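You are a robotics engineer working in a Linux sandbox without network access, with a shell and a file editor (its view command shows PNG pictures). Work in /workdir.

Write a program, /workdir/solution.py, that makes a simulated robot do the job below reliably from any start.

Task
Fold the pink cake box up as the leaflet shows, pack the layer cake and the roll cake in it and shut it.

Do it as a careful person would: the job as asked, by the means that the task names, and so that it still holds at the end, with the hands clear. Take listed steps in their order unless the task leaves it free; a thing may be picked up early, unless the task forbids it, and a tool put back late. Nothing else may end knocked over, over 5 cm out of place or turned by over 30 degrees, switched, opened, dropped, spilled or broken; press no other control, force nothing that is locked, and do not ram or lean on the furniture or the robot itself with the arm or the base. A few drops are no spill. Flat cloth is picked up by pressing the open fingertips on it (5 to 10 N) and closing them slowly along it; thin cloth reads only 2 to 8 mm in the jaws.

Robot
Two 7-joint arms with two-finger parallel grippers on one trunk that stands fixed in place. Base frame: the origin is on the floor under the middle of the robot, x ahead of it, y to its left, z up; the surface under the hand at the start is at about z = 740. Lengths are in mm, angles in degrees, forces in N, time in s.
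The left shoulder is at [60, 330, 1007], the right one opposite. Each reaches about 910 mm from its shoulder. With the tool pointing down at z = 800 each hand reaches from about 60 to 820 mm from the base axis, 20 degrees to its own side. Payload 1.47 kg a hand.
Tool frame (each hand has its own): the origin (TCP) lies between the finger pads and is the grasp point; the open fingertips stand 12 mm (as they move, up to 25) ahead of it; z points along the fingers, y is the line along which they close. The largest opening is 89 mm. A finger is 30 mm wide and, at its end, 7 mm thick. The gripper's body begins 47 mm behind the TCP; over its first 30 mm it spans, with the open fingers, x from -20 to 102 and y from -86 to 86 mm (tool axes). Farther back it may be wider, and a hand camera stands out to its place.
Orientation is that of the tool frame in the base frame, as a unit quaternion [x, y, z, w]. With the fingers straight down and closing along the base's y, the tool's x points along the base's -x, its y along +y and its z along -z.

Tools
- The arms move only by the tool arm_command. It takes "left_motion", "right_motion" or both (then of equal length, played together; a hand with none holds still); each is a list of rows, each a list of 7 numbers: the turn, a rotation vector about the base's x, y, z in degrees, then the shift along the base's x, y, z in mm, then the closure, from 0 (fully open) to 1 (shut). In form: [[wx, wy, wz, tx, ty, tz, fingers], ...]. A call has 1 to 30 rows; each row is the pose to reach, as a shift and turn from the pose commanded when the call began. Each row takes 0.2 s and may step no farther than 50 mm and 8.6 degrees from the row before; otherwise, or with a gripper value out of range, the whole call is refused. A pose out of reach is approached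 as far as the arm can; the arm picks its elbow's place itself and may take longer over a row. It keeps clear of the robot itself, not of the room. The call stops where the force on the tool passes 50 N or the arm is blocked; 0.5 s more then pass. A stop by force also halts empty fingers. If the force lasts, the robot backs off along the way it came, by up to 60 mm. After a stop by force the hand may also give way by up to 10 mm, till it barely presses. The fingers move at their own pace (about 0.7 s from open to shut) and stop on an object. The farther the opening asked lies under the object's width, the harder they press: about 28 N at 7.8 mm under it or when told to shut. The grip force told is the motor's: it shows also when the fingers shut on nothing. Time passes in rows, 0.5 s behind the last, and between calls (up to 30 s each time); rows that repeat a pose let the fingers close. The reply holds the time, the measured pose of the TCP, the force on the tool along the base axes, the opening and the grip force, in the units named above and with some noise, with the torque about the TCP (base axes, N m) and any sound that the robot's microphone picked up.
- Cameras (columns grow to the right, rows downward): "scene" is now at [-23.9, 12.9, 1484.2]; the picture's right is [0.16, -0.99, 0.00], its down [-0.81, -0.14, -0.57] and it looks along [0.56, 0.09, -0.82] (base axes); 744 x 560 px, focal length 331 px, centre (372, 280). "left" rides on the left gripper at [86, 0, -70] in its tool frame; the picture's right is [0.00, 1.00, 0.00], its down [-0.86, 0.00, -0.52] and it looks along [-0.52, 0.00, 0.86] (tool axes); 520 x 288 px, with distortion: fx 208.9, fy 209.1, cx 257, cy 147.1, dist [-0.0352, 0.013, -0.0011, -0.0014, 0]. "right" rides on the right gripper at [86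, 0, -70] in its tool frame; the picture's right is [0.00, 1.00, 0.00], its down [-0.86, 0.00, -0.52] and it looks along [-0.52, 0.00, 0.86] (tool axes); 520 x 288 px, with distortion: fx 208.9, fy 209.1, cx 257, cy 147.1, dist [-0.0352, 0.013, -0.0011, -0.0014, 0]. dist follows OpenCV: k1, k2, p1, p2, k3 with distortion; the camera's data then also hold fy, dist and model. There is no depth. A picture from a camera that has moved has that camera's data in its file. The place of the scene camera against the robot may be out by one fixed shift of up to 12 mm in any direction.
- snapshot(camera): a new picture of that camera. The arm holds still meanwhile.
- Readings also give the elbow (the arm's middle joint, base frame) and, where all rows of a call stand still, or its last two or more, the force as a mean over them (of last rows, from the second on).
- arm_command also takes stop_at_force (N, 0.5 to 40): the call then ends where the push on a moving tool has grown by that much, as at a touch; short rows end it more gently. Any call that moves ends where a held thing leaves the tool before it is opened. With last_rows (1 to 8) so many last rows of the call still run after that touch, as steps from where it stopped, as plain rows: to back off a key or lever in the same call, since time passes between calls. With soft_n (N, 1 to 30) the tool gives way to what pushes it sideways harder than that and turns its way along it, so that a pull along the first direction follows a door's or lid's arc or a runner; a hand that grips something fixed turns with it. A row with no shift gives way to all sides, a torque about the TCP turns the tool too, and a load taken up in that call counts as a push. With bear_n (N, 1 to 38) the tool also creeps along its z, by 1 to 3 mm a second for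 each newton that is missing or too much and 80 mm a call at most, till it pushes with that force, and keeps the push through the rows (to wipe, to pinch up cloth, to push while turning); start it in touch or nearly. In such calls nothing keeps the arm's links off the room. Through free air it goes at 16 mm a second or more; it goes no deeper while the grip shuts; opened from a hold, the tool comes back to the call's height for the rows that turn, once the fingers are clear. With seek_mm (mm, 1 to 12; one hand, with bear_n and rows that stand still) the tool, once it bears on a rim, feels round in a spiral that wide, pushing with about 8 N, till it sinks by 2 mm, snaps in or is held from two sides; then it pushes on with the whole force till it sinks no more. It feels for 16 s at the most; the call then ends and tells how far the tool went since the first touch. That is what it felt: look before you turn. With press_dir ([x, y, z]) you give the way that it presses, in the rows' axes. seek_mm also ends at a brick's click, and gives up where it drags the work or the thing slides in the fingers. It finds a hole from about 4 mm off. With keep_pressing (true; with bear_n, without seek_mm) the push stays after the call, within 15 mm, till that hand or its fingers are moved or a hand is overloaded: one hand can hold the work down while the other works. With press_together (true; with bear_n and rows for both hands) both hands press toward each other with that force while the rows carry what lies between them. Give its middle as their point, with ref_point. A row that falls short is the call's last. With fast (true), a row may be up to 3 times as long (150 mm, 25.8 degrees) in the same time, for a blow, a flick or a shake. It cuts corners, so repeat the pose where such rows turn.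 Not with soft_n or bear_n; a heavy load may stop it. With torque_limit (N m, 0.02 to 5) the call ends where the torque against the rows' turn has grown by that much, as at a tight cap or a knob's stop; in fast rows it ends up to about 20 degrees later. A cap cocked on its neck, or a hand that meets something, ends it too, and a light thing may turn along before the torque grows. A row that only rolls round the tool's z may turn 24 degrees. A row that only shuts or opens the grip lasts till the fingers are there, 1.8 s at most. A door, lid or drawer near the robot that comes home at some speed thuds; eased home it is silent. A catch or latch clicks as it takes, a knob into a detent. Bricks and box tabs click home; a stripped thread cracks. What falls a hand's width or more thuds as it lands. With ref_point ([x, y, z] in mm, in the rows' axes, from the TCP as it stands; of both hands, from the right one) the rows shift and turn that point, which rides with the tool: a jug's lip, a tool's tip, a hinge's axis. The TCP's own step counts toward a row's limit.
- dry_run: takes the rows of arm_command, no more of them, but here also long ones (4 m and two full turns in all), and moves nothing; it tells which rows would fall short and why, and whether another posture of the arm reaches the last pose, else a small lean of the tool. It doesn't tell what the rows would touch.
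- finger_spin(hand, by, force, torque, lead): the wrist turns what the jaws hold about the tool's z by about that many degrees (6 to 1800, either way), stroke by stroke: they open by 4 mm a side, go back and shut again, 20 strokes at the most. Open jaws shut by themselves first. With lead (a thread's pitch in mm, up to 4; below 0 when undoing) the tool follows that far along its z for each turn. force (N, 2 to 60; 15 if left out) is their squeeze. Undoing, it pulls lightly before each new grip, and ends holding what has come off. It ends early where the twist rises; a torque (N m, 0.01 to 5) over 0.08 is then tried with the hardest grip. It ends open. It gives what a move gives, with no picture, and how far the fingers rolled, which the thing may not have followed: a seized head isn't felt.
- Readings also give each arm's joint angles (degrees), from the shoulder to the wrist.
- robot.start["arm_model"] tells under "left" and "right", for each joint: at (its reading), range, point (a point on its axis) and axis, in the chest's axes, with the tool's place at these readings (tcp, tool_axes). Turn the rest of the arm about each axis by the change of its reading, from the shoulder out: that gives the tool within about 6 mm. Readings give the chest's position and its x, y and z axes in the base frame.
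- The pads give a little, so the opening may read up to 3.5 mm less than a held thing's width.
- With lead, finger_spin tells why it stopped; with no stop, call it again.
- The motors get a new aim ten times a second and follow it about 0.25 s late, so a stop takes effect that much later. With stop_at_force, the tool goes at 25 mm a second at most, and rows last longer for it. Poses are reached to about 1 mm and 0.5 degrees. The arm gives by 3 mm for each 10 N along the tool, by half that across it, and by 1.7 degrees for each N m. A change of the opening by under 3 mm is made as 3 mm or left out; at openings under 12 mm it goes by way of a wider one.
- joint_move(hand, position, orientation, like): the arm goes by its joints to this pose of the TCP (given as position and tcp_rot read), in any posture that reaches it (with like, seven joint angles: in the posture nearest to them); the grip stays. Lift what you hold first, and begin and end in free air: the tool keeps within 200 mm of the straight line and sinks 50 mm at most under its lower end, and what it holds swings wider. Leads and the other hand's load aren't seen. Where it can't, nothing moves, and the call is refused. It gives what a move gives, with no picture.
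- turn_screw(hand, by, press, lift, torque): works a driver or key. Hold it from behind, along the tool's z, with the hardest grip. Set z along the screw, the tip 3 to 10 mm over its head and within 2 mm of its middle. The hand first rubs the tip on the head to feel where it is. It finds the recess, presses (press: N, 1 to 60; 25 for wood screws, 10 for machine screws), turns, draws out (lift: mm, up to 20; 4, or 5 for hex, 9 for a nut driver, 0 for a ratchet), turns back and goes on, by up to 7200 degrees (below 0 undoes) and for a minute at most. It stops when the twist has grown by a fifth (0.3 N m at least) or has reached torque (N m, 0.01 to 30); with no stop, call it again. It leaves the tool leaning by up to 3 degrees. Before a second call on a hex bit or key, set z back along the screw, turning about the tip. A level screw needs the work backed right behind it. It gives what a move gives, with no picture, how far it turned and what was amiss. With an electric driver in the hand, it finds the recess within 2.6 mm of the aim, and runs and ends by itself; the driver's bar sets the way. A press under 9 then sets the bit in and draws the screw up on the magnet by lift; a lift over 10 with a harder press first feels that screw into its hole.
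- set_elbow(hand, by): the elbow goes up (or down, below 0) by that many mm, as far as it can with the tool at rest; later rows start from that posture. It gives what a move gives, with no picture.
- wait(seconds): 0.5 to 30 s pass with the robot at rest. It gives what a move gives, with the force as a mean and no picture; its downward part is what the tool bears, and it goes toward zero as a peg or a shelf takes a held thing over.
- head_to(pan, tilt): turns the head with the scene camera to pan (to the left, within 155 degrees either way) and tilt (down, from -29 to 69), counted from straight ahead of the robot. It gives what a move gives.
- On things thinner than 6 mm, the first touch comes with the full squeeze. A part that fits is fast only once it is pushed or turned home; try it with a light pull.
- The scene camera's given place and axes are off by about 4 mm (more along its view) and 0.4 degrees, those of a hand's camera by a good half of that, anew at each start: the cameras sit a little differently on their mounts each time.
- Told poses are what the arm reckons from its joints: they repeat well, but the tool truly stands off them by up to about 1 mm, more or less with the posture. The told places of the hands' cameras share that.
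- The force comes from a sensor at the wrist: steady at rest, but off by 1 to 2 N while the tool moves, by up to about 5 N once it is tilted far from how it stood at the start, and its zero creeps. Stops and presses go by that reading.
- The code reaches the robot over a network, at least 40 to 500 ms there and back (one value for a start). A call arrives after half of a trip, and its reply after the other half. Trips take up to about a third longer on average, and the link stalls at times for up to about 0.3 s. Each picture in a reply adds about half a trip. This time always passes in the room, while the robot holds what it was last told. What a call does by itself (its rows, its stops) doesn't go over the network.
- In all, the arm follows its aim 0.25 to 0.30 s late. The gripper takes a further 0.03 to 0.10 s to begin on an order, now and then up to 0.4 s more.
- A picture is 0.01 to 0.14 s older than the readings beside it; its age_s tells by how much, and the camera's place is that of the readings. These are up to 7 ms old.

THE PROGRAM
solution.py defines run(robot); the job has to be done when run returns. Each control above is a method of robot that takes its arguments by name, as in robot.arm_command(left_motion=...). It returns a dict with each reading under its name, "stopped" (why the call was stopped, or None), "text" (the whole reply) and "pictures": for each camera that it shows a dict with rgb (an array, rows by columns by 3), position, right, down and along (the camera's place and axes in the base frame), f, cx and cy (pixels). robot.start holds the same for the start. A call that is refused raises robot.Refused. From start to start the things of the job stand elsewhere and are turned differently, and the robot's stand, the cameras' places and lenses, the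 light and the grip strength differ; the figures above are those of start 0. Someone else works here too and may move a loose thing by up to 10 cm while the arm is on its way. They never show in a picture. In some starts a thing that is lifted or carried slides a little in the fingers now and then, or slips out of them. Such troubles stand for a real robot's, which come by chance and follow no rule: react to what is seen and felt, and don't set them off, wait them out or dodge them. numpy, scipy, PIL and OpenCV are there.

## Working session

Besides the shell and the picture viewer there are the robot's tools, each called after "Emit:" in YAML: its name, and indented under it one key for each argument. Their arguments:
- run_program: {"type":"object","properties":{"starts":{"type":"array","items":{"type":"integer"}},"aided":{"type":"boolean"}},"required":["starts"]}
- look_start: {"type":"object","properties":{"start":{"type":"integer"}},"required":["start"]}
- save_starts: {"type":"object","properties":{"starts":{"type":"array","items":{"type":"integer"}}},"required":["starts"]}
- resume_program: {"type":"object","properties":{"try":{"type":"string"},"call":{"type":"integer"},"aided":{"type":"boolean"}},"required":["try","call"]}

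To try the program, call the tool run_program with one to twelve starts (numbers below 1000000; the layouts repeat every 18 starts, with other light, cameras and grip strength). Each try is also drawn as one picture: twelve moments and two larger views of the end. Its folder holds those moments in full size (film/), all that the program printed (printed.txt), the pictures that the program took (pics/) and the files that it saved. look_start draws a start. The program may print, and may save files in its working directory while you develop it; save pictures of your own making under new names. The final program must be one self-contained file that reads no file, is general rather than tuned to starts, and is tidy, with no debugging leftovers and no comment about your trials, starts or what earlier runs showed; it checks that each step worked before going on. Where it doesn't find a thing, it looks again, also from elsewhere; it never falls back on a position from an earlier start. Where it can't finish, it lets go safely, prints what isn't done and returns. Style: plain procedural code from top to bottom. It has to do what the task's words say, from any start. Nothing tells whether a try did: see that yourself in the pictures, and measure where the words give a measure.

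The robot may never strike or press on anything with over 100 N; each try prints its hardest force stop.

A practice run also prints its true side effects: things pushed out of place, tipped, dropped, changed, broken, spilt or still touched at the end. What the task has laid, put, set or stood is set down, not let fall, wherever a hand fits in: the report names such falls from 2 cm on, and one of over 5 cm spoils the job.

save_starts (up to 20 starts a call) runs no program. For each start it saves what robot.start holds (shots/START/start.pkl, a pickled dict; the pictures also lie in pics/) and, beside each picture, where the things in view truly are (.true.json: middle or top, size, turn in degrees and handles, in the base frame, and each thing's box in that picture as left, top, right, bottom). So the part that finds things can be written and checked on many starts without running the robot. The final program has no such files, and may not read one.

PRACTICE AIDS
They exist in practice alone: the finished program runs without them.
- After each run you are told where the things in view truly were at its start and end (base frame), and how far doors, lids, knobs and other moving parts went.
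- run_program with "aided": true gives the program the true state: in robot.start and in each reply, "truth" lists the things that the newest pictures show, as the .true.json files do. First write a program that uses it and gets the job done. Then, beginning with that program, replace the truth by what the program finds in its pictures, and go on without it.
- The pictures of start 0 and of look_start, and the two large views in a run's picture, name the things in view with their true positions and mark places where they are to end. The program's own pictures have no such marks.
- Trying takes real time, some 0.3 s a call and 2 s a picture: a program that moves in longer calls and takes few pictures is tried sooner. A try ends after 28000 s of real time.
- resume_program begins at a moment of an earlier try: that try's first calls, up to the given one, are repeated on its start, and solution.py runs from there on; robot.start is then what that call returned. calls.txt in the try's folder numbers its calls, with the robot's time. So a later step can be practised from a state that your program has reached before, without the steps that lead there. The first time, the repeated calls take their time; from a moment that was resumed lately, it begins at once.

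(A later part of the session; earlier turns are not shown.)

Emit:
run_program:
  starts: [1,2,4,5,8,17,10,15,16,0,12,11]
  aided: true

```text
start 1: the program ran to its end; ended at 857 s after 379 calls; force stops 0; side effects: none; picture: runs/121_start1/film.png
truly, at the start (base frame, mm): pink cake box middle [550.0, -13.0, 741.0], turned -92.0 degrees; layer cake middle [731.0, 365.0, 769.0], turned -19.0 degrees; pink cake box inside top [554.0, -13.0, 742.0], turned -92.0 degrees; roll cake middle [679.0, -310.0, 769.0], turned -159.0 degrees
truly, at the end (base frame, mm): 
truly, parts that move: pink cake box left front ear turns from 90 (shut) to 0 (open) degrees: -0 at the start, -12.1 to 163.9 on the way, 89.6 at the end; pink cake box left inner wall turns from 90 (shut) to 0 (open) degrees: 0 at the start, -1.6 to 107.5 on the way, 91.7 at the end; pink cake box right inner wall turns from 90 (shut) to 0 (open) degrees: 0 at the start, 0 to 106.2 on the way, 91.5 at the end; pink cake box right front ear turns from 90 (shut) to 0 (open) degrees: -0 at the start, -12.1 to 165.9 on the way, 89.6 at the end; pink cake box right wall top turns from 90 (shut) to 0 (open) degrees: 0 at the start, -0.1 to 103.1 on the way, 87.7 at the end; pink cake box back wall turns from 90 (shut) to 0 (open) degrees: -0 at the start, -1.6 to 91.6 on the way, 91 at the end; pink cake box left outer wall turns from 90 (shut) to 0 (open) degrees: 0 at the start, -0.6 to 90.4 on the way, 89.5 at the end; pink cake box left back ear turns from 90 (shut) to 0 (open) degrees: 0 at the start, -1.2 to 162.2 on the way, 89.6 at the end
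The box is folded, packed and shut.
done layer [36.9  2.3 -2. ] roll  [-21.1   3.3   0. ]

start 2: the program ran to its end; ended at 981 s after 411 calls; force stops 0; side effects: layer cake broken; picture: runs/121_start2/film.png
truly, at the start (base frame, mm): pink cake box middle [411.0, 98.0, 741.0], turned -60.0 degrees; layer cake middle [604.0, 328.0, 771.0], turned 33.0 degrees; pink cake box inside top [414.0, 100.0, 742.0], turned -60.0 degrees; roll cake middle [608.0, -270.0, 769.0], turned -143.0 degrees; pink cake box left lid wing middle [516.0, 287.0, 741.0], turned to -0.0 degrees (shut 90.0, open 0.0); black work board middle [604.0, 328.0, 748.0], turned 33.0 degrees; pink cake box left back ear middle [428.0, 249.0, 741.0], turned to 0.0 degrees (shut 90.0, open 0.0); pink cake box lid middle [570.0, 191.0, 741.0], turned to -0.1 degrees (shut 90.0, open 0.0); pink cake box tuck flap middle [646.0, 236.0, 741.0], turned to -0.1 degrees (shut 90.0, open 0.0); pink cake box back wall middle [491.0, 145.0, 741.0], turned to 0.0 degrees (shut 90.0, open 0.0); pink cake box left wall top middle [332.0, 233.0, 741.0], turned to 0.0 degrees (shut 90.0, open 0.0); pink cake box left outer wall middle [348.0, 206.0, 741.0], turned to 0.0 degrees (shut 90.0, open 0.0); pink cake box left inner wall middle [316.0, 259.0, 741.0], turned to 0.0 degrees (shut 90.0, open 0.0); pink cake box right lid wing middle [627.0, 98.0, 741.0], turned to 0.0 degrees (shut 90.0, open 0.0); pink cake box left front ear middle [271.0, 157.0, 741.0], turned to 0.0 degrees (shut 90.0, open 0.0); pink cake box right back ear middle [551.0, 39.0, 741.0], turned to -0.0 degrees (shut 90.0, open 0.0)
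truly, at the end (base frame, mm): pink cake box right outer wall middle [448.0, -98.0, 770.0], turned to 89.5 degrees (shut 90.0, open 0.0); pink cake box left outer wall middle [442.0, 94.0, 770.0], turned to 89.5 degrees (shut 90.0, open 0.0)
truly, parts that move: pink cake box left lid wing turns from 90 (shut) to 0 (open) degrees: -0 at the start, -3 to 158.6 on the way, 94.5 at the end; pink cake box left back ear turns from 90 (shut) to 0 (open) degrees: 0 at the start, -1.1 to 165.3 on the way, 89.6 at the end; pink cake box lid turns from 90 (shut) to 0 (open) degrees: -0.1 at the start, -5.1 to 90.9 on the way, 90.9 at the end; pink cake box tuck flap turns from 90 (shut) to 0 (open) degrees: -0.1 at the start, -0.1 to 114.1 on the way, 88.6 at the end; pink cake box back wall turns from 90 (shut) to 0 (open) degrees: 0 at the start, -1.7 to 91.7 on the way, 91 at the end; pink cake box left wall top turns from 90 (shut) to 0 (open) degrees: 0 at the start, -10 to 101 on the way, 89.3 at the end; pink cake box left outer wall turns from 90 (shut) to 0 (open) degrees: 0 at the start, -0.9 to 90.5 on the way, 89.5 at the end; pink cake box left inner wall turns from 90 (shut) to 0 (open) degrees: 0 at the start, -8.7 to 106.9 on the way, 89.9 at the end
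Trouble while trying to raise the front wall: it found no way there; nothing moved
The box is folded, packed and shut.
done layer [40.1  1.6  0. ] roll  [-21.    1.7   1. ]

start 4: the program ran to its end; ended at 1023 s after 398 calls; force stops 0; side effects: none; picture: runs/121_start4/film.png
truly, at the start (base frame, mm): pink cake box middle [562.0, -28.0, 741.0], turned -108.0 degrees; layer cake middle [671.0, 388.0, 769.0], turned -150.0 degrees; pink cake box inside top [566.0, -29.0, 742.0], turned -108.0 degrees; roll cake middle [711.0, -298.0, 769.0], turned -155.0 degrees; pink cake box left front ear middle [513.0, 116.0, 741.0], turned to -0.0 degrees (shut 90.0, open 0.0); pink cake box front wall middle [474.0, 1.0, 741.0], turned to 0.0 degrees (shut 90.0, open 0.0); pink cake box left outer wall middle [601.0, 91.0, 741.0], turned to 0.0 degrees (shut 90.0, open 0.0); pink cake box left wall top middle [610.0, 121.0, 741.0], turned to 0.0 degrees (shut 90.0, open 0.0); pink cake box left inner wall middle [620.0, 150.0, 741.0], turned to 0.0 degrees (shut 90.0, open 0.0); pink cake box right front ear middle [438.0, -115.0, 741.0], turned to -0.0 degrees (shut 90.0, open 0.0); pink cake box left back ear middle [686.0, 60.0, 741.0], turned to 0.0 degrees (shut 90.0, open 0.0); pink cake box back wall middle [650.0, -57.0, 741.0], turned to -0.0 degrees (shut 90.0, open 0.0); pink cake box right outer wall middle [523.0, -147.0, 741.0], turned to 0.0 degrees (shut 90.0, open 0.0); pink cake box right wall top middle [513.0, -176.0, 741.0], turned to 0.0 degrees (shut 90.0, open 0.0); black work board middle [671.0, 388.0, 746.0], turned -150.0 degrees
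truly, at the end (base frame, mm): 
truly, parts that move: pink cake box left front ear turns from 90 (shut) to 0 (open) degrees: -0 at the start, -14.1 to 165.4 on the way, 89.6 at the end; pink cake box front wall turns from 90 (shut) to 0 (open) degrees: 0 at the start, 0 to 144.8 on the way, 89.5 at the end; pink cake box left outer wall turns from 90 (shut) to 0 (open) degrees: 0 at the start, -0.7 to 90.5 on the way, 89.5 at the end; pink cake box left wall top turns from 90 (shut) to 0 (open) degrees: 0 at the start, -0.1 to 102.8 on the way, 88.2 at the end; pink cake box left inner wall turns from 90 (shut) to 0 (open) degrees: 0 at the start, -0.1 to 107 on the way, 91.1 at the end; pink cake box right front ear turns from 90 (shut) to 0 (open) degrees: -0 at the start, -14.1 to 164.7 on the way, 89.6 at the end; pink cake box left back ear turns from 90 (shut) to 0 (open) degrees: 0 at the start, -1.2 to 164.6 on the way, 89.6 at the end; pink cake box back wall turns from 90 (shut) to 0 (open) degrees: -0 at the start, -1.7 to 91.6 on the way, 90.8 at the end
The box is folded, packed and shut.
done layer [42.1 -2.5  0. ] roll  [-20.1   2.3   0. ]

start 5: the program ran to its end; ended at 853 s after 375 calls; force stops 0; side effects: none; picture: runs/121_start5/film.png
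truly, at the start (base frame, mm): pink cake box middle [459.0, 7.0, 741.0], turned -99.0 degrees; layer cake middle [595.0, 325.0, 769.0], turned 129.0 degrees; pink cake box inside top [463.0, 6.0, 742.0], turned -99.0 degrees; roll cake middle [640.0, -354.0, 769.0], turned 159.0 degrees; pink cake box right front ear middle [350.0, -100.0, 741.0], turned to -0.0 degrees (shut 90.0, open 0.0); pink cake box right wall top middle [435.0, -148.0, 741.0], turned to 0.0 degrees (shut 90.0, open 0.0); pink cake box right outer wall middle [439.0, -117.0, 741.0], turned to 0.0 degrees (shut 90.0, open 0.0); pink cake box right inner wall middle [430.0, -178.0, 741.0], turned to 0.0 degrees (shut 90.0, open 0.0); pink cake box left front ear middle [388.0, 141.0, 741.0], turned to -0.0 degrees (shut 90.0, open 0.0); pink cake box left inner wall middle [488.0, 192.0, 741.0], turned to 0.0 degrees (shut 90.0, open 0.0); pink cake box left wall top middle [483.0, 161.0, 741.0], turned to 0.0 degrees (shut 90.0, open 0.0); pink cake box left outer wall middle [478.0, 130.0, 741.0], turned to 0.0 degrees (shut 90.0, open 0.0); pink cake box front wall middle [368.0, 21.0, 741.0], turned to 0.0 degrees (shut 90.0, open 0.0); pink cake box right back ear middle [530.0, -128.0, 741.0], turned to 0.0 degrees (shut 90.0, open 0.0); pink cake box left back ear middle [567.0, 113.0, 741.0], turned to 0.0 degrees (shut 90.0, open 0.0); pink cake box back wall middle [550.0, -8.0, 741.0], turned to -0.0 degrees (shut 90.0, open 0.0)
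truly, at the end (base frame, mm): pink cake box right outer wall middle [446.0, -97.0, 770.0], turned to 89.5 degrees (shut 90.0, open 0.0); pink cake box left outer wall middle [460.0, 94.0, 770.0], turned to 89.5 degrees (shut 90.0, open 0.0)
truly, parts that move: pink cake box right front ear turns from 90 (shut) to 0 (open) degrees: -0 at the start, -14.1 to 164.3 on the way, 89.6 at the end; pink cake box right wall top turns from 90 (shut) to 0 (open) degrees: 0 at the start, -0.2 to 103.1 on the way, 88.4 at the end; pink cake box right outer wall turns from 90 (shut) to 0 (open) degrees: 0 at the start, 0 to 90.5 on the way, 89.5 at the end; pink cake box right inner wall turns from 90 (shut) to 0 (open) degrees: 0 at the start, 0 to 107.5 on the way, 90.9 at the end; pink cake box left front ear turns from 90 (shut) to 0 (open) degrees: -0 at the start, -14.1 to 163 on the way, 89.6 at the end; pink cake box left inner wall turns from 90 (shut) to 0 (open) degrees: 0 at the start, 0 to 107.3 on the way, 89.2 at the end; pink cake box left wall top turns from 90 (shut) to 0 (open) degrees: 0 at the start, -0.1 to 101.5 on the way, 90.1 at the end; pink cake box left outer wall turns from 90 (shut) to 0 (open) degrees: 0 at the start, -0.7 to 90.5 on the way, 89.5 at the end
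The box is folded, packed and shut.
done layer [39.8  3.8  0. ] roll  [-20.2   1.6   0. ]

start 8: the program ran to its end; ended at 1003 s after 423 calls; force stops 1, the hardest at 58 N; side effects: none; picture: runs/121_start8/film.png
truly, at the start (base frame, mm): pink cake box middle [504.0, -22.0, 741.0], turned -111.0 degrees; layer cake middle [657.0, 383.0, 769.0], turned -27.0 degrees; pink cake box inside top [507.0, -23.0, 742.0], turned -111.0 degrees; roll cake middle [612.0, -313.0, 769.0], turned -51.0 degrees; pink cake box left front ear middle [461.0, 124.0, 741.0], turned to -0.0 degrees (shut 90.0, open 0.0); pink cake box front wall middle [417.0, 11.0, 741.0], turned to 0.0 degrees (shut 90.0, open 0.0); pink cake box left outer wall middle [548.0, 95.0, 741.0], turned to 0.0 degrees (shut 90.0, open 0.0); pink cake box left wall top middle [559.0, 124.0, 741.0], turned to 0.0 degrees (shut 90.0, open 0.0); pink cake box left inner wall middle [570.0, 153.0, 741.0], turned to 0.0 degrees (shut 90.0, open 0.0); pink cake box right front ear middle [375.0, -104.0, 741.0], turned to -0.0 degrees (shut 90.0, open 0.0); pink cake box left back ear middle [632.0, 60.0, 741.0], turned to 0.0 degrees (shut 90.0, open 0.0); pink cake box right outer wall middle [459.0, -139.0, 741.0], turned to 0.0 degrees (shut 90.0, open 0.0); pink cake box back wall middle [590.0, -55.0, 741.0], turned to -0.0 degrees (shut 90.0, open 0.0); pink cake box right wall top middle [448.0, -168.0, 741.0], turned to 0.0 degrees (shut 90.0, open 0.0)
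truly, at the end (base frame, mm): pink cake box left outer wall middle [427.0, 97.0, 770.0], turned to 89.5 degrees (shut 90.0, open 0.0); pink cake box right outer wall middle [436.0, -95.0, 770.0], turned to 89.5 degrees (shut 90.0, open 0.0)
truly, parts that move: pink cake box left front ear turns from 90 (shut) to 0 (open) degrees: -0 at the start, -14 to 168.8 on the way, 89.6 at the end; pink cake box front wall turns from 90 (shut) to 0 (open) degrees: 0 at the start, 0 to 144.7 on the way, 89.3 at the end; pink cake box left outer wall turns from 90 (shut) to 0 (open) degrees: 0 at the start, 0 to 90.6 on the way, 89.5 at the end; pink cake box left wall top turns from 90 (shut) to 0 (open) degrees: 0 at the start, -16.3 to 100.8 on the way, 88.9 at the end; pink cake box left inner wall turns from 90 (shut) to 0 (open) degrees: 0 at the start, -12.9 to 106.3 on the way, 90.4 at the end; pink cake box right front ear turns from 90 (shut) to 0 (open) degrees: -0 at the start, -14 to 161.6 on the way, 89.6 at the end; pink cake box left back ear turns from 90 (shut) to 0 (open) degrees: 0 at the start, -1.2 to 163.1 on the way, 89.6 at the end; pink cake box right outer wall turns from 90 (shut) to 0 (open) degrees: 0 at the start, 0 to 90.4 on the way, 89.5 at the end
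Trouble while trying to fold the left wall: stopped in row 10 (left hand): the force on the tool passed its limit at 58 N (the readings are from after the stop); the comm
Trouble while trying to fold the right wall: a hand fell short of its pose
The left hand could not move away freely: a hand fell short of its pose
The box is folded, packed and shut.
done layer [32.8 -5.1  2. ] roll  [-27.2  -4.1   1. ]

start 17: the program ran to its end; ended at 850 s after 356 calls; force stops 0; side effects: none; picture: runs/121_start17/film.png
truly, at the start (base frame, mm): pink cake box middle [503.0, 43.0, 741.0], turned -119.0 degrees; layer cake middle [611.0, 385.0, 769.0], turned 62.0 degrees; pink cake box inside top [506.0, 41.0, 742.0], turned -119.0 degrees; roll cake middle [650.0, -285.0, 769.0], turned 110.0 degrees; pink cake box left front ear middle [481.0, 194.0, 741.0], turned to -0.0 degrees (shut 90.0, open 0.0); pink cake box left wall top middle [578.0, 180.0, 741.0], turned to 0.0 degrees (shut 90.0, open 0.0); pink cake box left inner wall middle [592.0, 208.0, 741.0], turned to 0.0 degrees (shut 90.0, open 0.0); pink cake box left outer wall middle [563.0, 153.0, 741.0], turned to 0.0 degrees (shut 90.0, open 0.0); pink cake box front wall middle [422.0, 87.0, 741.0], turned to 0.0 degrees (shut 90.0, open 0.0); black work board middle [611.0, 385.0, 746.0], turned 62.0 degrees; pink cake box left back ear middle [641.0, 107.0, 741.0], turned to 0.0 degrees (shut 90.0, open 0.0); pink cake box right front ear middle [365.0, -20.0, 741.0], turned to -0.0 degrees (shut 90.0, open 0.0); pink cake box back wall middle [584.0, -1.0, 741.0], turned to -0.0 degrees (shut 90.0, open 0.0); pink cake box right outer wall middle [443.0, -66.0, 741.0],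 turned to 0.0 degrees (shut 90.0, open 0.0); bread plate middle [520.0, -1000.0, 795.0], turned 0.0 degrees; pink cake box left lid wing middle [719.0, 50.0, 741.0], turned to 0.0 degrees (shut 90.0, open 0.0)
truly, at the end (base frame, mm): pink cake box right outer wall middle [455.0, -97.0, 770.0], turned to 89.5 degrees (shut 90.0, open 0.0); pink cake box left outer wall middle [454.0, 95.0, 770.0], turned to 89.5 degrees (shut 90.0, open 0.0)
truly, parts that move: pink cake box left front ear turns from 90 (shut) to 0 (open) degrees: -0 at the start, -11.8 to 164.8 on the way, 89.6 at the end; pink cake box left wall top turns from 90 (shut) to 0 (open) degrees: 0 at the start, -0.1 to 101.4 on the way, 89.3 at the end; pink cake box left inner wall turns from 90 (shut) to 0 (open) degrees: 0 at the start, 0 to 106.1 on the way, 90 at the end; pink cake box left outer wall turns from 90 (shut) to 0 (open) degrees: 0 at the start, -0.8 to 90.5 on the way, 89.5 at the end; pink cake box front wall turns from 90 (shut) to 0 (open) degrees: 0 at the start, 0 to 143.6 on the way, 89.3 at the end; pink cake box left back ear turns from 90 (shut) to 0 (open) degrees: 0 at the start, -1.2 to 161.5 on the way, 89.6 at the end; pink cake box right front ear turns from 90 (shut) to 0 (open) degrees: -0 at the start, -11.8 to 165.5 on the way, 89.6 at the end; pink cake box back wall turns from 90 (shut) to 0 (open) degrees: -0 at the start, -1.7 to 91.6 on the way, 91.1 at the end
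The box is folded, packed and shut.
done layer [36. -2.  2.] roll  [-23.  -2.   0.]

start 10: the program ran to its end; ended at 856 s after 343 calls; force stops 0; side effects: none; picture: runs/121_start10/film.png
truly, at the start (base frame, mm): pink cake box middle [459.0, -34.0, 741.0], turned -64.0 degrees; layer cake middle [636.0, 352.0, 769.0], turned -112.0 degrees; pink cake box inside top [463.0, -32.0, 742.0], turned -64.0 degrees; roll cake middle [673.0, -283.0, 769.0], turned 68.0 degrees; pink cake box left inner wall middle [377.0, 134.0, 741.0], turned to 0.0 degrees (shut 90.0, open 0.0); pink cake box left wall top middle [391.0, 107.0, 741.0], turned to 0.0 degrees (shut 90.0, open 0.0); pink cake box left back ear middle [488.0, 115.0, 741.0], turned to 0.0 degrees (shut 90.0, open 0.0); pink cake box left outer wall middle [404.0, 78.0, 741.0], turned to 0.0 degrees (shut 90.0, open 0.0); pink cake box left lid wing middle [579.0, 146.0, 741.0], turned to 0.0 degrees (shut 90.0, open 0.0); pink cake box left front ear middle [324.0, 36.0, 741.0], turned to -0.0 degrees (shut 90.0, open 0.0); pink cake box back wall middle [542.0, 6.0, 741.0], turned to -0.0 degrees (shut 90.0, open 0.0); pink cake box lid middle [624.0, 46.0, 741.0], turned to 0.0 degrees (shut 90.0, open 0.0); pink cake box front wall middle [376.0, -74.0, 741.0], turned to 0.0 degrees (shut 90.0, open 0.0); black work board middle [636.0, 352.0, 746.0], turned -112.0 degrees; pink cake box tuck flap middle [704.0, 85.0, 741.0], turned to -0.0 degrees (shut 90.0, open 0.0); pink cake box right back ear middle [594.0, -104.0, 741.0], turned to 0.0 degrees (shut 90.0, open 0.0)
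truly, at the end (base frame, mm): pink cake box right outer wall middle [435.0, -98.0, 770.0], turned to 89.5 degrees (shut 90.0, open 0.0); pink cake box left outer wall middle [435.0, 94.0, 770.0], turned to 89.5 degrees (shut 90.0, open 0.0)
truly, parts that move: pink cake box left inner wall turns from 90 (shut) to 0 (open) degrees: 0 at the start, 0 to 107 on the way, 90.4 at the end; pink cake box left wall top turns from 90 (shut) to 0 (open) degrees: 0 at the start, -0.1 to 101.8 on the way, 88.9 at the end; pink cake box left back ear turns from 90 (shut) to 0 (open) degrees: 0 at the start, -1.2 to 159.9 on the way, 89.6 at the end; pink cake box left outer wall turns from 90 (shut) to 0 (open) degrees: 0 at the start, -0.7 to 90.5 on the way, 89.5 at the end; pink cake box left lid wing turns from 90 (shut) to 0 (open) degrees: 0 at the start, -1.8 to 161.8 on the way, 95.9 at the end; pink cake box left front ear turns from 90 (shut) to 0 (open) degrees: -0 at the start, -11.2 to 165 on the way, 89.6 at the end; pink cake box back wall turns from 90 (shut) to 0 (open) degrees: -0 at the start, -1.6 to 91.6 on the way, 91 at the end; pink cake box lid turns from 90 (shut) to 0 (open) degrees: 0 at the start, -4.9 to 90.9 on the way, 90.9 at the end
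The box is folded, packed and shut.
done layer [36. -1.  0.] roll  [-24.   1.   0.]

start 15: the program ran to its end; ended at 943 s after 393 calls; force stops 0; side effects: none; picture: runs/121_start15/film.png
truly, at the start (base frame, mm): pink cake box middle [395.0, -30.0, 741.0], turned -79.0 degrees; layer cake middle [528.0, 333.0, 769.0], turned 39.0 degrees; pink cake box inside top [399.0, -29.0, 742.0], turned -79.0 degrees; roll cake middle [599.0, -320.0, 769.0], turned 43.0 degrees; pink cake box right inner wall middle [432.0, -213.0, 741.0], turned to 0.0 degrees (shut 90.0, open 0.0); pink cake box right wall top middle [426.0, -183.0, 741.0], turned to 0.0 degrees (shut 90.0, open 0.0); pink cake box right outer wall middle [420.0, -152.0, 741.0], turned to 0.0 degrees (shut 90.0, open 0.0); pink cake box right back ear middle [508.0, -131.0, 741.0], turned to 0.0 degrees (shut 90.0, open 0.0); red work board middle [599.0, -320.0, 746.0], turned 43.0 degrees; pink cake box right front ear middle [330.0, -167.0, 741.0], turned to -0.0 degrees (shut 90.0, open 0.0); pink cake box left inner wall middle [358.0, 154.0, 741.0], turned to 0.0 degrees (shut 90.0, open 0.0); pink cake box left back ear middle [460.0, 108.0, 741.0], turned to 0.0 degrees (shut 90.0, open 0.0); pink cake box left wall top middle [364.0, 123.0, 741.0], turned to 0.0 degrees (shut 90.0, open 0.0); pink cake box left outer wall middle [370.0, 93.0, 741.0], turned to 0.0 degrees (shut 90.0, open 0.0); pink cake box right lid wing middle [599.0, -100.0, 741.0], turned to 0.0 degrees (shut 90.0, open 0.0); pink cake box left lid wing middle [556.0, 114.0, 741.0], turned to 0.0 degrees (shut 90.0, open 0.0)
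truly, at the end (base frame, mm): pink cake box right outer wall middle [442.0, -100.0, 770.0], turned to 89.5 degrees (shut 90.0, open 0.0); pink cake box left outer wall middle [446.0, 92.0, 770.0], turned to 89.5 degrees (shut 90.0, open 0.0)
truly, parts that move: pink cake box right inner wall turns from 90 (shut) to 0 (open) degrees: 0 at the start, 0 to 106.4 on the way, 90.1 at the end; pink cake box right wall top turns from 90 (shut) to 0 (open) degrees: 0 at the start, -0.1 to 103.1 on the way, 89.2 at the end; pink cake box right outer wall turns from 90 (shut) to 0 (open) degrees: 0 at the start, 0 to 90.5 on the way, 89.5 at the end; pink cake box right back ear turns from 90 (shut) to 0 (open) degrees: 0 at the start, -2.2 to 160.4 on the way, 89.6 at the end; pink cake box right front ear turns from 90 (shut) to 0 (open) degrees: -0 at the start, -14.9 to 166.8 on the way, 89.6 at the end; pink cake box left inner wall turns from 90 (shut) to 0 (open) degrees: 0 at the start, 0 to 107.1 on the way, 92.6 at the end; pink cake box left back ear turns from 90 (shut) to 0 (open) degrees: 0 at the start, -0.9 to 156.4 on the way, 89.6 at the end; pink cake box left wall top turns from 90 (shut) to 0 (open) degrees: 0 at the start, -0.1 to 100.6 on the way, 86.7 at the end
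Trouble while trying to raise the back wall: a hand fell short of its pose
Trouble while trying to fold the left wall: a hand fell short of its pose
The box is folded, packed and shut.
done layer [38.   2.7  0. ] roll  [-21.    2.6   0. ]

start 16: the program ran to its end; ended at 887 s after 359 calls; force stops 0; side effects: none; picture: runs/121_start16/film.png
truly, at the start (base frame, mm): pink cake box middle [539.0, 96.0, 741.0], turned -58.0 degrees; layer cake middle [681.0, 433.0, 769.0], turned -65.0 degrees; pink cake box inside top [542.0, 98.0, 742.0], turned -58.0 degrees; roll cake middle [705.0, -133.0, 769.0], turned 30.0 degrees; pink cake box left inner wall middle [439.0, 255.0, 741.0], turned to 0.0 degrees (shut 90.0, open 0.0); pink cake box left back ear middle [551.0, 247.0, 741.0], turned to 0.0 degrees (shut 90.0, open 0.0); pink cake box left wall top middle [456.0, 228.0, 741.0], turned to 0.0 degrees (shut 90.0, open 0.0); pink cake box left outer wall middle [472.0, 202.0, 741.0], turned to 0.0 degrees (shut 90.0, open 0.0); pink cake box left lid wing middle [639.0, 287.0, 741.0], turned to 0.0 degrees (shut 90.0, open 0.0); pink cake box left front ear middle [397.0, 151.0, 741.0], turned to -0.0 degrees (shut 90.0, open 0.0); pink cake box back wall middle [617.0, 145.0, 741.0], turned to -0.0 degrees (shut 90.0, open 0.0); black work board middle [681.0, 433.0, 746.0], turned -65.0 degrees; pink cake box lid middle [695.0, 193.0, 741.0], turned to 0.0 degrees (shut 90.0, open 0.0); pink cake box front wall middle [460.0, 47.0, 741.0], turned to 0.0 degrees (shut 90.0, open 0.0); pink cake box tuck flap middle [769.0, 240.0, 741.0], turned to -0.0 degrees (shut 90.0, open 0.0); pink cake box right back ear middle [680.0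, 41.0, 741.0], turned to 0.0 degrees (shut 90.0, open 0.0)
truly, at the end (base frame, mm): pink cake box right outer wall middle [451.0, -97.0, 770.0], turned to 89.5 degrees (shut 90.0, open 0.0); pink cake box left outer wall middle [455.0, 95.0, 770.0], turned to 89.5 degrees (shut 90.0, open 0.0)
truly, parts that move: pink cake box left inner wall turns from 90 (shut) to 0 (open) degrees: 0 at the start, 0 to 106.6 on the way, 91.3 at the end; pink cake box left back ear turns from 90 (shut) to 0 (open) degrees: 0 at the start, -1.1 to 161.3 on the way, 89.6 at the end; pink cake box left wall top turns from 90 (shut) to 0 (open) degrees: 0 at the start, -0.1 to 102.2 on the way, 87.9 at the end; pink cake box left outer wall turns from 90 (shut) to 0 (open) degrees: 0 at the start, -0.9 to 90.5 on the way, 89.5 at the end; pink cake box left lid wing turns from 90 (shut) to 0 (open) degrees: 0 at the start, -1.8 to 162 on the way, 96.7 at the end; pink cake box left front ear turns from 90 (shut) to 0 (open) degrees: -0 at the start, -14.1 to 163.8 on the way, 89.6 at the end; pink cake box back wall turns from 90 (shut) to 0 (open) degrees: -0 at the start, -1.6 to 91.5 on the way, 91.1 at the end; pink cake box lid turns from 90 (shut) to 0 (open) degrees: 0 at the start, -4.8 to 90.9 on the way, 90.9 at the end
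The box is folded, packed and shut.
done layer [38.  -0.3 -1. ] roll  [-25.1   5.6   0. ]

start 0: the program ran to its end; ended at 834 s after 385 calls; force stops 0; side effects: none; picture: runs/121_start0/film.png
truly, at the start (base frame, mm): pink cake box middle [434.0, 80.0, 741.0], turned -120.0 degrees; layer cake middle [655.0, 398.0, 769.0], turned -51.0 degrees; pink cake box inside top [438.0, 78.0, 742.0], turned -120.0 degrees; roll cake middle [618.0, -226.0, 769.0], turned 132.0 degrees; pink cake box left front ear middle [416.0, 231.0, 741.0], turned to -0.0 degrees (shut 90.0, open 0.0); pink cake box left inner wall middle [528.0, 242.0, 741.0], turned to 0.0 degrees (shut 90.0, open 0.0); pink cake box left wall top middle [512.0, 216.0, 741.0], turned to 0.0 degrees (shut 90.0, open 0.0); pink cake box left outer wall middle [497.0, 188.0, 741.0], turned to 0.0 degrees (shut 90.0, open 0.0); pink cake box front wall middle [354.0, 126.0, 741.0], turned to 0.0 degrees (shut 90.0, open 0.0); pink cake box left back ear middle [574.0, 140.0, 741.0], turned to 0.0 degrees (shut 90.0, open 0.0); black work board middle [655.0, 398.0, 746.0], turned -51.0 degrees; pink cake box back wall middle [514.0, 34.0, 741.0], turned to -0.0 degrees (shut 90.0, open 0.0); pink cake box left lid wing middle [650.0, 82.0, 741.0], turned to 0.0 degrees (shut 90.0, open 0.0); pink cake box right front ear middle [295.0, 20.0, 741.0], turned to -0.0 degrees (shut 90.0, open 0.0); bread plate middle [470.0, -950.0, 795.0], turned 0.0 degrees; pink cake box right outer wall middle [372.0, -28.0, 741.0], turned to 0.0 degrees (shut 90.0, open 0.0)
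truly, at the end (base frame, mm): pink cake box left wall top middle [430.0, 151.0, 799.0], turned to 87.3 degrees (shut 90.0, open 0.0); pink cake box left outer wall middle [430.0, 153.0, 770.0], turned to 89.5 degrees (shut 90.0, open 0.0); pink cake box lid middle [430.0, 57.0, 797.0], turned to 90.9 degrees (shut 90.0, open 0.0)
truly, parts that move: pink cake box left front ear turns from 90 (shut) to 0 (open) degrees: -0 at the start, -13.2 to 164.1 on the way, 89.6 at the end; pink cake box left inner wall turns from 90 (shut) to 0 (open) degrees: 0 at the start, 0 to 107.8 on the way, 92 at the end; pink cake box left wall top turns from 90 (shut) to 0 (open) degrees: 0 at the start, 0 to 100.6 on the way, 87.3 at the end; pink cake box left outer wall turns from 90 (shut) to 0 (open) degrees: 0 at the start, -0.7 to 90.4 on the way, 89.5 at the end; pink cake box front wall turns from 90 (shut) to 0 (open) degrees: 0 at the start, 0 to 144.3 on the way, 89.3 at the end; pink cake box left back ear turns from 90 (shut) to 0 (open) degrees: 0 at the start, -1.2 to 161.2 on the way, 89.6 at the end; pink cake box back wall turns from 90 (shut) to 0 (open) degrees: -0 at the start, -1.6 to 91.6 on the way, 91.1 at the end; pink cake box left lid wing turns from 90 (shut) to 0 (open) degrees: 0 at the start, -1.9 to 165.8 on the way, 99 at the end
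Trouble while trying to fold the left wall: a hand fell short of its pose
The right hand could not move away freely: a hand fell short of its pose
The box is folded, packed and shut.
done layer [42. -5.  0.] roll  [-23.   4.   0.]

start 12: the program ran to its end; ended at 940 s after 428 calls; force stops 0; side effects: layer cake broken; picture: runs/121_start12/film.png
truly, at the start (base frame, mm): pink cake box middle [494.0, 118.0, 741.0], turned -109.0 degrees; layer cake middle [633.0, 423.0, 769.0], turned -23.0 degrees; pink cake box inside top [498.0, 117.0, 742.0], turned -109.0 degrees; roll cake middle [572.0, -272.0, 769.0], turned -15.0 degrees; pink cake box right inner wall middle [434.0, -59.0, 741.0], turned to 0.0 degrees (shut 90.0, open 0.0); pink cake box left front ear middle [446.0, 262.0, 741.0], turned to -0.0 degrees (shut 90.0, open 0.0); pink cake box right wall top middle [444.0, -30.0, 741.0], turned to 0.0 degrees (shut 90.0, open 0.0); pink cake box right outer wall middle [454.0, 0.0, 741.0], turned to 0.0 degrees (shut 90.0, open 0.0); pink cake box left inner wall middle [554.0, 295.0, 741.0], turned to 0.0 degrees (shut 90.0, open 0.0); pink cake box left wall top middle [544.0, 266.0, 741.0], turned to 0.0 degrees (shut 90.0, open 0.0); pink cake box right back ear middle [542.0, -26.0, 741.0], turned to 0.0 degrees (shut 90.0, open 0.0); pink cake box left outer wall middle [534.0, 237.0, 741.0], turned to 0.0 degrees (shut 90.0, open 0.0); red work board middle [572.0, -272.0, 746.0], turned -15.0 degrees; pink cake box right front ear middle [369.0, 32.0, 741.0], turned to -0.0 degrees (shut 90.0, open 0.0); pink cake box front wall middle [407.0, 147.0, 741.0], turned to 0.0 degrees (shut 90.0, open 0.0); pink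 cake box right lid wing middle [636.0, -45.0, 741.0], turned to 0.0 degrees (shut 90.0, open 0.0)
truly, at the end (base frame, mm): pink cake box right outer wall middle [433.0, -99.0, 770.0], turned to 89.5 degrees (shut 90.0, open 0.0); pink cake box left outer wall middle [442.0, 93.0, 770.0], turned to 89.5 degrees (shut 90.0, open 0.0)
truly, parts that move: pink cake box right inner wall turns from 90 (shut) to 0 (open) degrees: 0 at the start, 0 to 106.1 on the way, 91.4 at the end; pink cake box left front ear turns from 90 (shut) to 0 (open) degrees: -0 at the start, -12.6 to 162.7 on the way, 89.6 at the end; pink cake box right wall top turns from 90 (shut) to 0 (open) degrees: 0 at the start, -0.2 to 103 on the way, 87.8 at the end; pink cake box right outer wall turns from 90 (shut) to 0 (open) degrees: 0 at the start, 0 to 90.5 on the way, 89.5 at the end; pink cake box left inner wall turns from 90 (shut) to 0 (open) degrees: 0 at the start, 0 to 106.9 on the way, 90.5 at the end; pink cake box left wall top turns from 90 (shut) to 0 (open) degrees: 0 at the start, -0.1 to 102.9 on the way, 88.8 at the end; pink cake box right back ear turns from 90 (shut) to 0 (open) degrees: 0 at the start, -3.5 to 165.5 on the way, 89.6 at the end; pink cake box left outer wall turns from 90 (shut) to 0 (open) degrees: 0 at the start, -0.8 to 90.5 on the way, 89.5 at the end
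Trouble while trying to fold the left wall: a hand fell short of its pose
The right hand could not move away freely: a hand fell short of its pose
Trouble while trying to pack the layer cake: the fingers do not feel the layer cake
The box is folded, packed and shut.
done layer [36.9  2.3  0. ] roll  [-23.3   7.2  -1. ]

start 11: the program ran to its end; ended at 1013 s after 432 calls; force stops 1, the hardest at 58 N; side effects: layer cake broken; picture: runs/121_start11/film.png
truly, at the start (base frame, mm): pink cake box middle [448.0, -61.0, 741.0], turned -58.0 degrees; layer cake middle [550.0, 293.0, 769.0], turned 99.0 degrees; pink cake box inside top [451.0, -59.0, 742.0], turned -58.0 degrees; roll cake middle [561.0, -373.0, 769.0], turned 14.0 degrees; pink cake box left back ear middle [461.0, 91.0, 741.0], turned to 0.0 degrees (shut 90.0, open 0.0); pink cake box left lid wing middle [548.0, 131.0, 741.0], turned to 0.0 degrees (shut 90.0, open 0.0); pink cake box left outer wall middle [382.0, 45.0, 741.0], turned to 0.0 degrees (shut 90.0, open 0.0); pink cake box right front ear middle [435.0, -212.0, 741.0], turned to -0.0 degrees (shut 90.0, open 0.0); pink cake box left wall top middle [365.0, 72.0, 741.0], turned to 0.0 degrees (shut 90.0, open 0.0); pink cake box back wall middle [526.0, -12.0, 741.0], turned to -0.0 degrees (shut 90.0, open 0.0); pink cake box left inner wall middle [349.0, 98.0, 741.0], turned to 0.0 degrees (shut 90.0, open 0.0); pink cake box lid middle [604.0, 37.0, 741.0], turned to 0.0 degrees (shut 90.0, open 0.0); pink cake box right inner wall middle [547.0, -219.0, 741.0], turned to 0.0 degrees (shut 90.0, open 0.0); pink cake box right wall top middle [530.0, -193.0, 741.0], turned to 0.0 degrees (shut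 90.0, open 0.0); pink cake box right outer wall middle [514.0, -167.0, 741.0], turned to 0.0 degrees (shut 90.0, open 0.0); red work board middle [561.0, -373.0, 746.0], turned 14.0 degrees
truly, at the end (base frame, mm): pink cake box right outer wall middle [432.0, -100.0, 770.0], turned to 89.5 degrees (shut 90.0, open 0.0); pink cake box left outer wall middle [432.0, 93.0, 770.0], turned to 89.5 degrees (shut 90.0, open 0.0)
truly, parts that move: pink cake box left back ear turns from 90 (shut) to 0 (open) degrees: 0 at the start, -1.1 to 160.7 on the way, 89.6 at the end; pink cake box left lid wing turns from 90 (shut) to 0 (open) degrees: 0 at the start, -1.7 to 166.5 on the way, 99.4 at the end; pink cake box left outer wall turns from 90 (shut) to 0 (open) degrees: 0 at the start, -1 to 90.5 on the way, 89.5 at the end; pink cake box right front ear turns from 90 (shut) to 0 (open) degrees: -0 at the start, -13.4 to 164.7 on the way, 89.6 at the end; pink cake box left wall top turns from 90 (shut) to 0 (open) degrees: 0 at the start, -15.8 to 101.8 on the way, 88.7 at the end; pink cake box back wall turns from 90 (shut) to 0 (open) degrees: -0 at the start, -1.6 to 91.7 on the way, 91 at the end; pink cake box left inner wall turns from 90 (shut) to 0 (open) degrees: 0 at the start, -12.7 to 107.5 on the way, 90.6 at the end; pink cake box lid turns from 90 (shut) to 0 (open) degrees: 0 at the start, -5.3 to 90.9 on the way, 90.9 at the end
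Trouble while trying to fold the left wall: stopped in row 9 (left hand): the force on the tool passed its limit at 58 N (the readings are from after the stop); the comma
Not done: could not shut the lid (it did not work in 5 tries); the steps after it are left undone.
done layer [39.  2.  3.] roll  [-23.   3.   0.]
```

```bash
cd /workdir; for n in 2 12 11; do echo == $n; sed -n '/fold the right win/,$p' runs/121_start$n/dev.txt | grep -v "^  *post" | cut -c1-150 | awk '/^        F/{printf "%s;", substr($0,10); next} {print}' ; done
```

```text
== 2
 631 fold the right win [446.  -2.   1.] err [-0.1  2.2  0.6] RW=nan/102 back=nan/84 lid=nan/6
 647 push the board bac [446.  -2.   1.] err [-0.1  2.2  0.6] 
      scene layer [604. 328. 752.  33.] err [-8.2 -7.   0.   0.8]
      left layer [604. 328. 752.  33.] err [ 0.8 -0.2  7.1  0.2]
      left layer [604. 328. 752.  33.] err [ 1.  -0.2  5.1  0. ]
 2.3 at 38.0/37.6; 2.3 at 37.2/37.6; 2.6 at 38.0/37.6; 1.5 at 38.0/37.6;   [stop] pack the layer cake stopped in row 7 (left hand): the held thing left the tool; the commanded pose is now the measured one
 0.3 at 37.6/37.6;   [stop] pack the layer cake stopped in row 5 (left hand): the held thing left the tool; the commanded pose is now the measured one
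 0.7 at 36.9/36.6;   [stop] pack the layer cake stopped in row 3 (left hand): the held thing left the tool; the commanded pose is now the measured one
 0.9 at 36.5/36.6; 4.2 at 32.9/31.6;      grip 4.3 at 32.9/31.6 tips 17.1 (shut 21)
      left layer [605. 327. 752.  33.] err [-0.6 -0.1 -0.9 -2.3]
 4.1 at 32.9/31.6;      left layer [379. 214. 783. -88.] err [-0.9  2.3 -0.9 -1.6]
 3.7 at 32.9/31.6; 765 pack the layer cak [446.  -2.   1.] err [-0.1  2.2  0.6] 
      scene layer [436.  -1. 742. -88.] err [0.9 0.2 0.  1.9]
 790 push the layer cak [446.  -2.   1.] err [-0.6  2.2  0.9] 
      scene layer [489.   1. 742. -88.] err [ 2.9  0.2  0.  -2.8]
      scene roll  [ 608. -270.  752. -143.] err [5.2 4.  0.  0.7]
      right roll  [ 608. -270.  752. -143.] err [ 1.4  3.   0.8 -0.1]
      right roll  [ 608. -270.  752. -143.] err [ 0.9  3.1 -0.4 -0.2]
 2.1 at 37.2/37.6; 2.2 at 38.0/37.6;   [stop] pack the roll cake stopped in row 4 (right hand): the held thing left the tool; the commanded pose is now the measured one
 0.5 at 38.0/37.6; 1.8 at 36.9/36.6; 1.5 at 37.2/36.6; 1.6 at 36.9/36.6;   [stop] pack the roll cake stopped in row 7 (right hand): the held thing left the tool; the commanded pose is now the measured one
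 0.9 at 36.9/36.6; 4.2 at 33.2/31.6;      grip 4.3 at 33.2/31.6 tips 22.0 (shut 18)
      right roll  [ 607. -268.  752. -143.] err [-1.1  4.1 -1.  -1.9]
 4.5 at 33.2/31.6;      right roll  [ 392. -220.  783.  -88.] err [-2.8 -1.4 -0.4 -2.2]
 3.9 at 33.2/31.6; 903 pack the roll cake [446.  -2.   1.] err [-0.6  2.2  0.9] 
      scene roll  [426.   0. 741. -88.] err [2.  3.2 1.  5.3]
      tuck [-4. -2.  3.] front=90.7 lid=59.8 tuck=114.1 box[444.0, -2.0, 741.0] t0
      tuck [ 0. -0.  0.] front=89.7 lid=83.2 tuck=95.7 box[445.0, -2.0, 741.0] t0
 964 shut the lid [446.  -2.   1.] err [-1.4  1.4  1.4] lid=91/85 tuck=nan/90 back=nan/88
 971 shut the lid [445.  -2.   2.] err [-0.4  1.4  0.4] 
   side view: lid 90.4 True true 90.9 None 89.4
The box is folded, packed and shut.
done layer [40.1  1.6  0. ] roll  [-21.    1.7   1. ]
== 12
 574 fold the right win [440.  -5.  -2.] err [-2.   1.4 -0.2] RW=100/96 back=nan/84 lid=nan/6
      scene layer [633. 423. 752. -23.] err [-3.8 -3.   0.   1.1]
      left layer [633. 423. 752. -23.] err [ 1.8  2.5 -5.2 -0.4]
      left layer [633. 423. 752. -23.] err [ 1.4  1.8 -4.6 -0.2]
 2.0 at 38.0/37.6; 2.2 at 38.0/37.6;   [stop] pack the layer cake stopped in row 4 (left hand): the held thing left the tool; the commanded pose is now the measured one
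 0.9 at 38.0/37.6; 1.5 at 37.6/37.6;   [stop] pack the layer cake stopped in row 4 (left hand): the held thing left the tool; the commanded pose is now the measured one
 1.2 at 38.0/37.6;   [stop] pack the layer cake stopped in row 4 (left hand): the held thing left the tool; the commanded pose is now the measured one
 0.6 at 38.0/37.6;   [stop] pack the layer cake stopped in row 4 (left hand): the held thing left the tool; the commanded pose is now the measured one
 1.0 at 38.0/37.6;   [stop] pack the layer cake stopped in row 5 (left hand): the held thing left the tool; the commanded pose is now the measured one
 2.1 at 33.3/32.6;Trouble while trying to pack the layer cake: the fingers do not feel the layer cake
 662 pack the layer cak [440.  -5.  -2.] err [-2.   1.4 -0.2] 
      scene layer [635. 424. 752. -23.] err None
      scene layer [635. 424. 752. -23.] err [-5.5 -4.8  0.   0.3]
      left layer [635. 424. 752. -23.] err [ 0.5  1.9 -8.7 -0.2]
      left layer [635. 424. 752. -23.] err [ -1.    1.6 -12.5  -0.1]
 0.0 at 37.3/37.6; 0.2 at 36.3/36.6; 0.6 at 35.6/35.6; 0.3 at 35.6/35.6; 1.0 at 33.7/34.6; 1.4 at 34.0/33.6; 3.2 at 33.7/33.6;   [stop] pack the layer cake stopped in row 6 (left hand): the held thing left the tool; the commanded pose is now the measured one
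 3.2 at 28.7/28.6;      grip 3.1 at 28.7/28.6 tips 16.2 (shut 23)
      left layer [635. 424. 752. -23.] err [ 1.   2.8 -1.8  1.9]
 3.2 at 28.7/28.6;      left layer [386. 213. 784. -92.] err [ 2.4 -1.4 -2.   3.5]
 2.9 at 28.7/28.6; 763 pack the layer cak [440.  -5.  -2.] err [-2.   1.4 -0.3] 
      scene layer [427.  -4. 742. -92.] err [ 1.5  0.1  0.  -0. ]
 788 push the layer cak [440.  -5.  -2.] err [-2.   1.4 -0.3] 
      scene layer [477.  -5. 742. -92.] err [-0.5 -1.3  0.   2.3]
      scene roll  [ 572. -272.  752.  -15.] err [-2.   3.8  0.  -0.1]
      right roll  [ 572. -272.  752.  -15.] err [ 2.2 -0.2  2.4  0.7]
      right roll  [ 572. -272.  752.  -15.] err [ 2.  -0.2  3.2  0.5]
 1.5 at 38.0/37.6;   [stop] pack the roll cake stopped in row 4 (right hand): the held thing left the tool; the commanded pose is now the measured one
 0.7 at 38.0/37.6;   [stop] pack the roll cake stopped in row 4 (right hand): the held thing left the tool; the commanded pose is now the measured one
 0.8 at 38.0/37.6; 2.2 at 37.0/37.6;      grip 2.1 at 37.0/37.6 tips 22.5 (shut 21)
      right roll  [ 573. -272.  751.  -14.] err [ 0.3 -0.7  0.5  1. ]
 2.2 at 37.0/37.6;      right roll  [ 369. -217.  782.   88.] err [-1.1 -4.4  0.2 -1.6]
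 1.6 at 36.3/37.6; 867 pack the roll cake [440.  -5.  -2.] err [-2.2  1.8 -0.2] 
      scene roll  [419.   1. 741.  88.] err [ 0.1  0.8  1.  -0.2]
      tuck [-4.  0.  3.] front=90.7 lid=60.4 tuck=114.1 box[437.0, -4.0, 741.0] t0
      tuck [0. 1. 1.] front=89.7 lid=83.9 tuck=95.2 box[438.0, -3.0, 741.0] t0
 924 shut the lid [440.  -5.  -2.] err [-4.4  3.3 -0.7] lid=91/85 tuck=nan/90 back=nan/86
 931 shut the lid [440.  -5.  -2.] err [-4.2  3.3 -0.8] 
   side view: lid 93.6 True true 90.9 None 89.3
The box is folded, packed and shut.
done layer [36.9  2.3  0. ] roll  [-23.3   7.2  -1. ]
== 11
 639 fold the right win [436.  -6.   0.] err [-3.2  0.   0.2] RW=97/97 back=nan/84 lid=nan/6
      scene layer [550. 293. 752.  99.] err [-6.  -3.   0.  -1.5]
      left layer [550. 293. 752.  99.] err [-1.9  0.5 -8.1 -0.8]
      left layer [550. 293. 752.  99.] err [-1.9 -0.5 -7.7 -0.7]
   [stop] pack the layer cake stopped in row 4 (left hand): the held thing left the tool; the commanded pose is now the measured one
 0.9 at 37.8/37.6;   [stop] pack the layer cake stopped in row 4 (left hand): the held thing left the tool; the commanded pose is now the measured one
 0.8 at 37.4/37.6; 1.5 at 36.3/37.6; 1.3 at 36.7/36.6;   [stop] pack the layer cake stopped in row 4 (left hand): the held thing left the tool; the commanded pose is now the measured one
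 0.8 at 36.7/36.6; 1.4 at 35.9/36.6; 1.7 at 35.1/35.6; 5.3 at 32.4/30.6;      grip 5.3 at 32.4/30.6 tips 17.4 (shut 23)
      left layer [548. 292. 752.  98.] err [-1.5  0.1 -0.6 -2.8]
 5.1 at 32.4/30.6;      left layer [372. 209. 777.  90.] err [-2.4  0.3  6.2  5.9]
 4.9 at 32.4/30.6; 740 pack the layer cak [436.  -6.   0.] err [-3.9 -0.4  0.4] 
      scene layer [423.  -6. 742.  90.] err [ 0.1 -1.4  0.   3.4]
 765 push the layer cak [436.  -6.   0.] err [-3.9 -0.4  0.9] 
      scene layer [475.  -4. 742.  93.] err [ 0.1 -0.4  0.   1.6]
      scene roll  [ 561. -373.  752.   14.] err [0.9 3.8 0.  0.1]
      right roll  [ 561. -373.  752.   14.] err [-0.1 -1.6  0.2 -0. ]
      right roll  [ 561. -373.  752.   14.] err [-0.6 -2.  -1.3  0.2]
 1.8 at 37.8/37.6; 3.3 at 36.3/37.6;      grip 3.0 at 36.3/37.6 tips 22.5 (shut 23)
      right roll  [ 562. -375.  752.   14.] err [-1.5 -3.3 -0.5  3. ]
 3.0 at 36.3/37.6;      right roll  [ 375. -222.  782.   91.] err [-0.8 -4.2  0.3 -1.7]
 3.0 at 36.3/37.6; 823 pack the roll cake [436.  -6.   0.] err [-4.1 -0.2  0.3] 
      scene roll  [413.  -3. 741.  90.] err [-2.4 -0.7  1.   2. ]
      tuck [-4.  1.  0.] front=90.7 lid=59.9 tuck=112.4 box[432.0, -4.0, 741.0] t0
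      tuck [-0.  1. -2.] front=89.6 lid=84.0 tuck=95.1 box[432.0, -4.0, 741.0] t0
 879 shut the lid [436.  -6.   0.] err [-7.1  1.3  0.4] lid=91/85 tuck=nan/90 back=nan/88
 886 shut the lid [432.  -4.   0.] err [-3.1 -0.7  0.4] 
   side view: lid 94.1 False true 90.8 None 89.3
 908 shut the lid [432.  -4.   0.] err [-3.1 -0.5  0.4] lid=91/85 tuck=nan/90 back=91/88
 914 shut the lid [432.  -4.   0.] err [-3.1 -0.3  0.4] 
   side view: lid 93.7 False true 90.8 None 89.3
 936 shut the lid [432.  -4.   0.] err [-3.3  0.1  0.2] lid=91/85 tuck=nan/90 back=91/86
 942 shut the lid [432.  -4.   0.] err [-3.3  0.1  0.4] 
   side view: lid 95.1 False true 90.9 None 89.3
 965 shut the lid [432.  -4.   0.] err [-3.7  0.1  0.3] lid=91/85 tuck=nan/90 back=91/86
 970 shut the lid [432.  -4.   0.] err [-3.9 -0.7  0.3] 
   side view: lid 94.6 False true 90.9 None 89.3
 993 shut the lid [432.  -4.   0.] err [-3.7 -0.1  0. ] lid=91/85 tuck=nan/90 back=91/86
 998 shut the lid [432.  -4.   0.] err [-3.7 -0.1  0. ] 
   side view: lid 94.8 False true 90.9 None 89.4
Not done: could not shut the lid (it did not work in 5 tries); the steps after it are left undone.
done layer [39.  2.  3.] roll  [-23.   3.   0.]
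```

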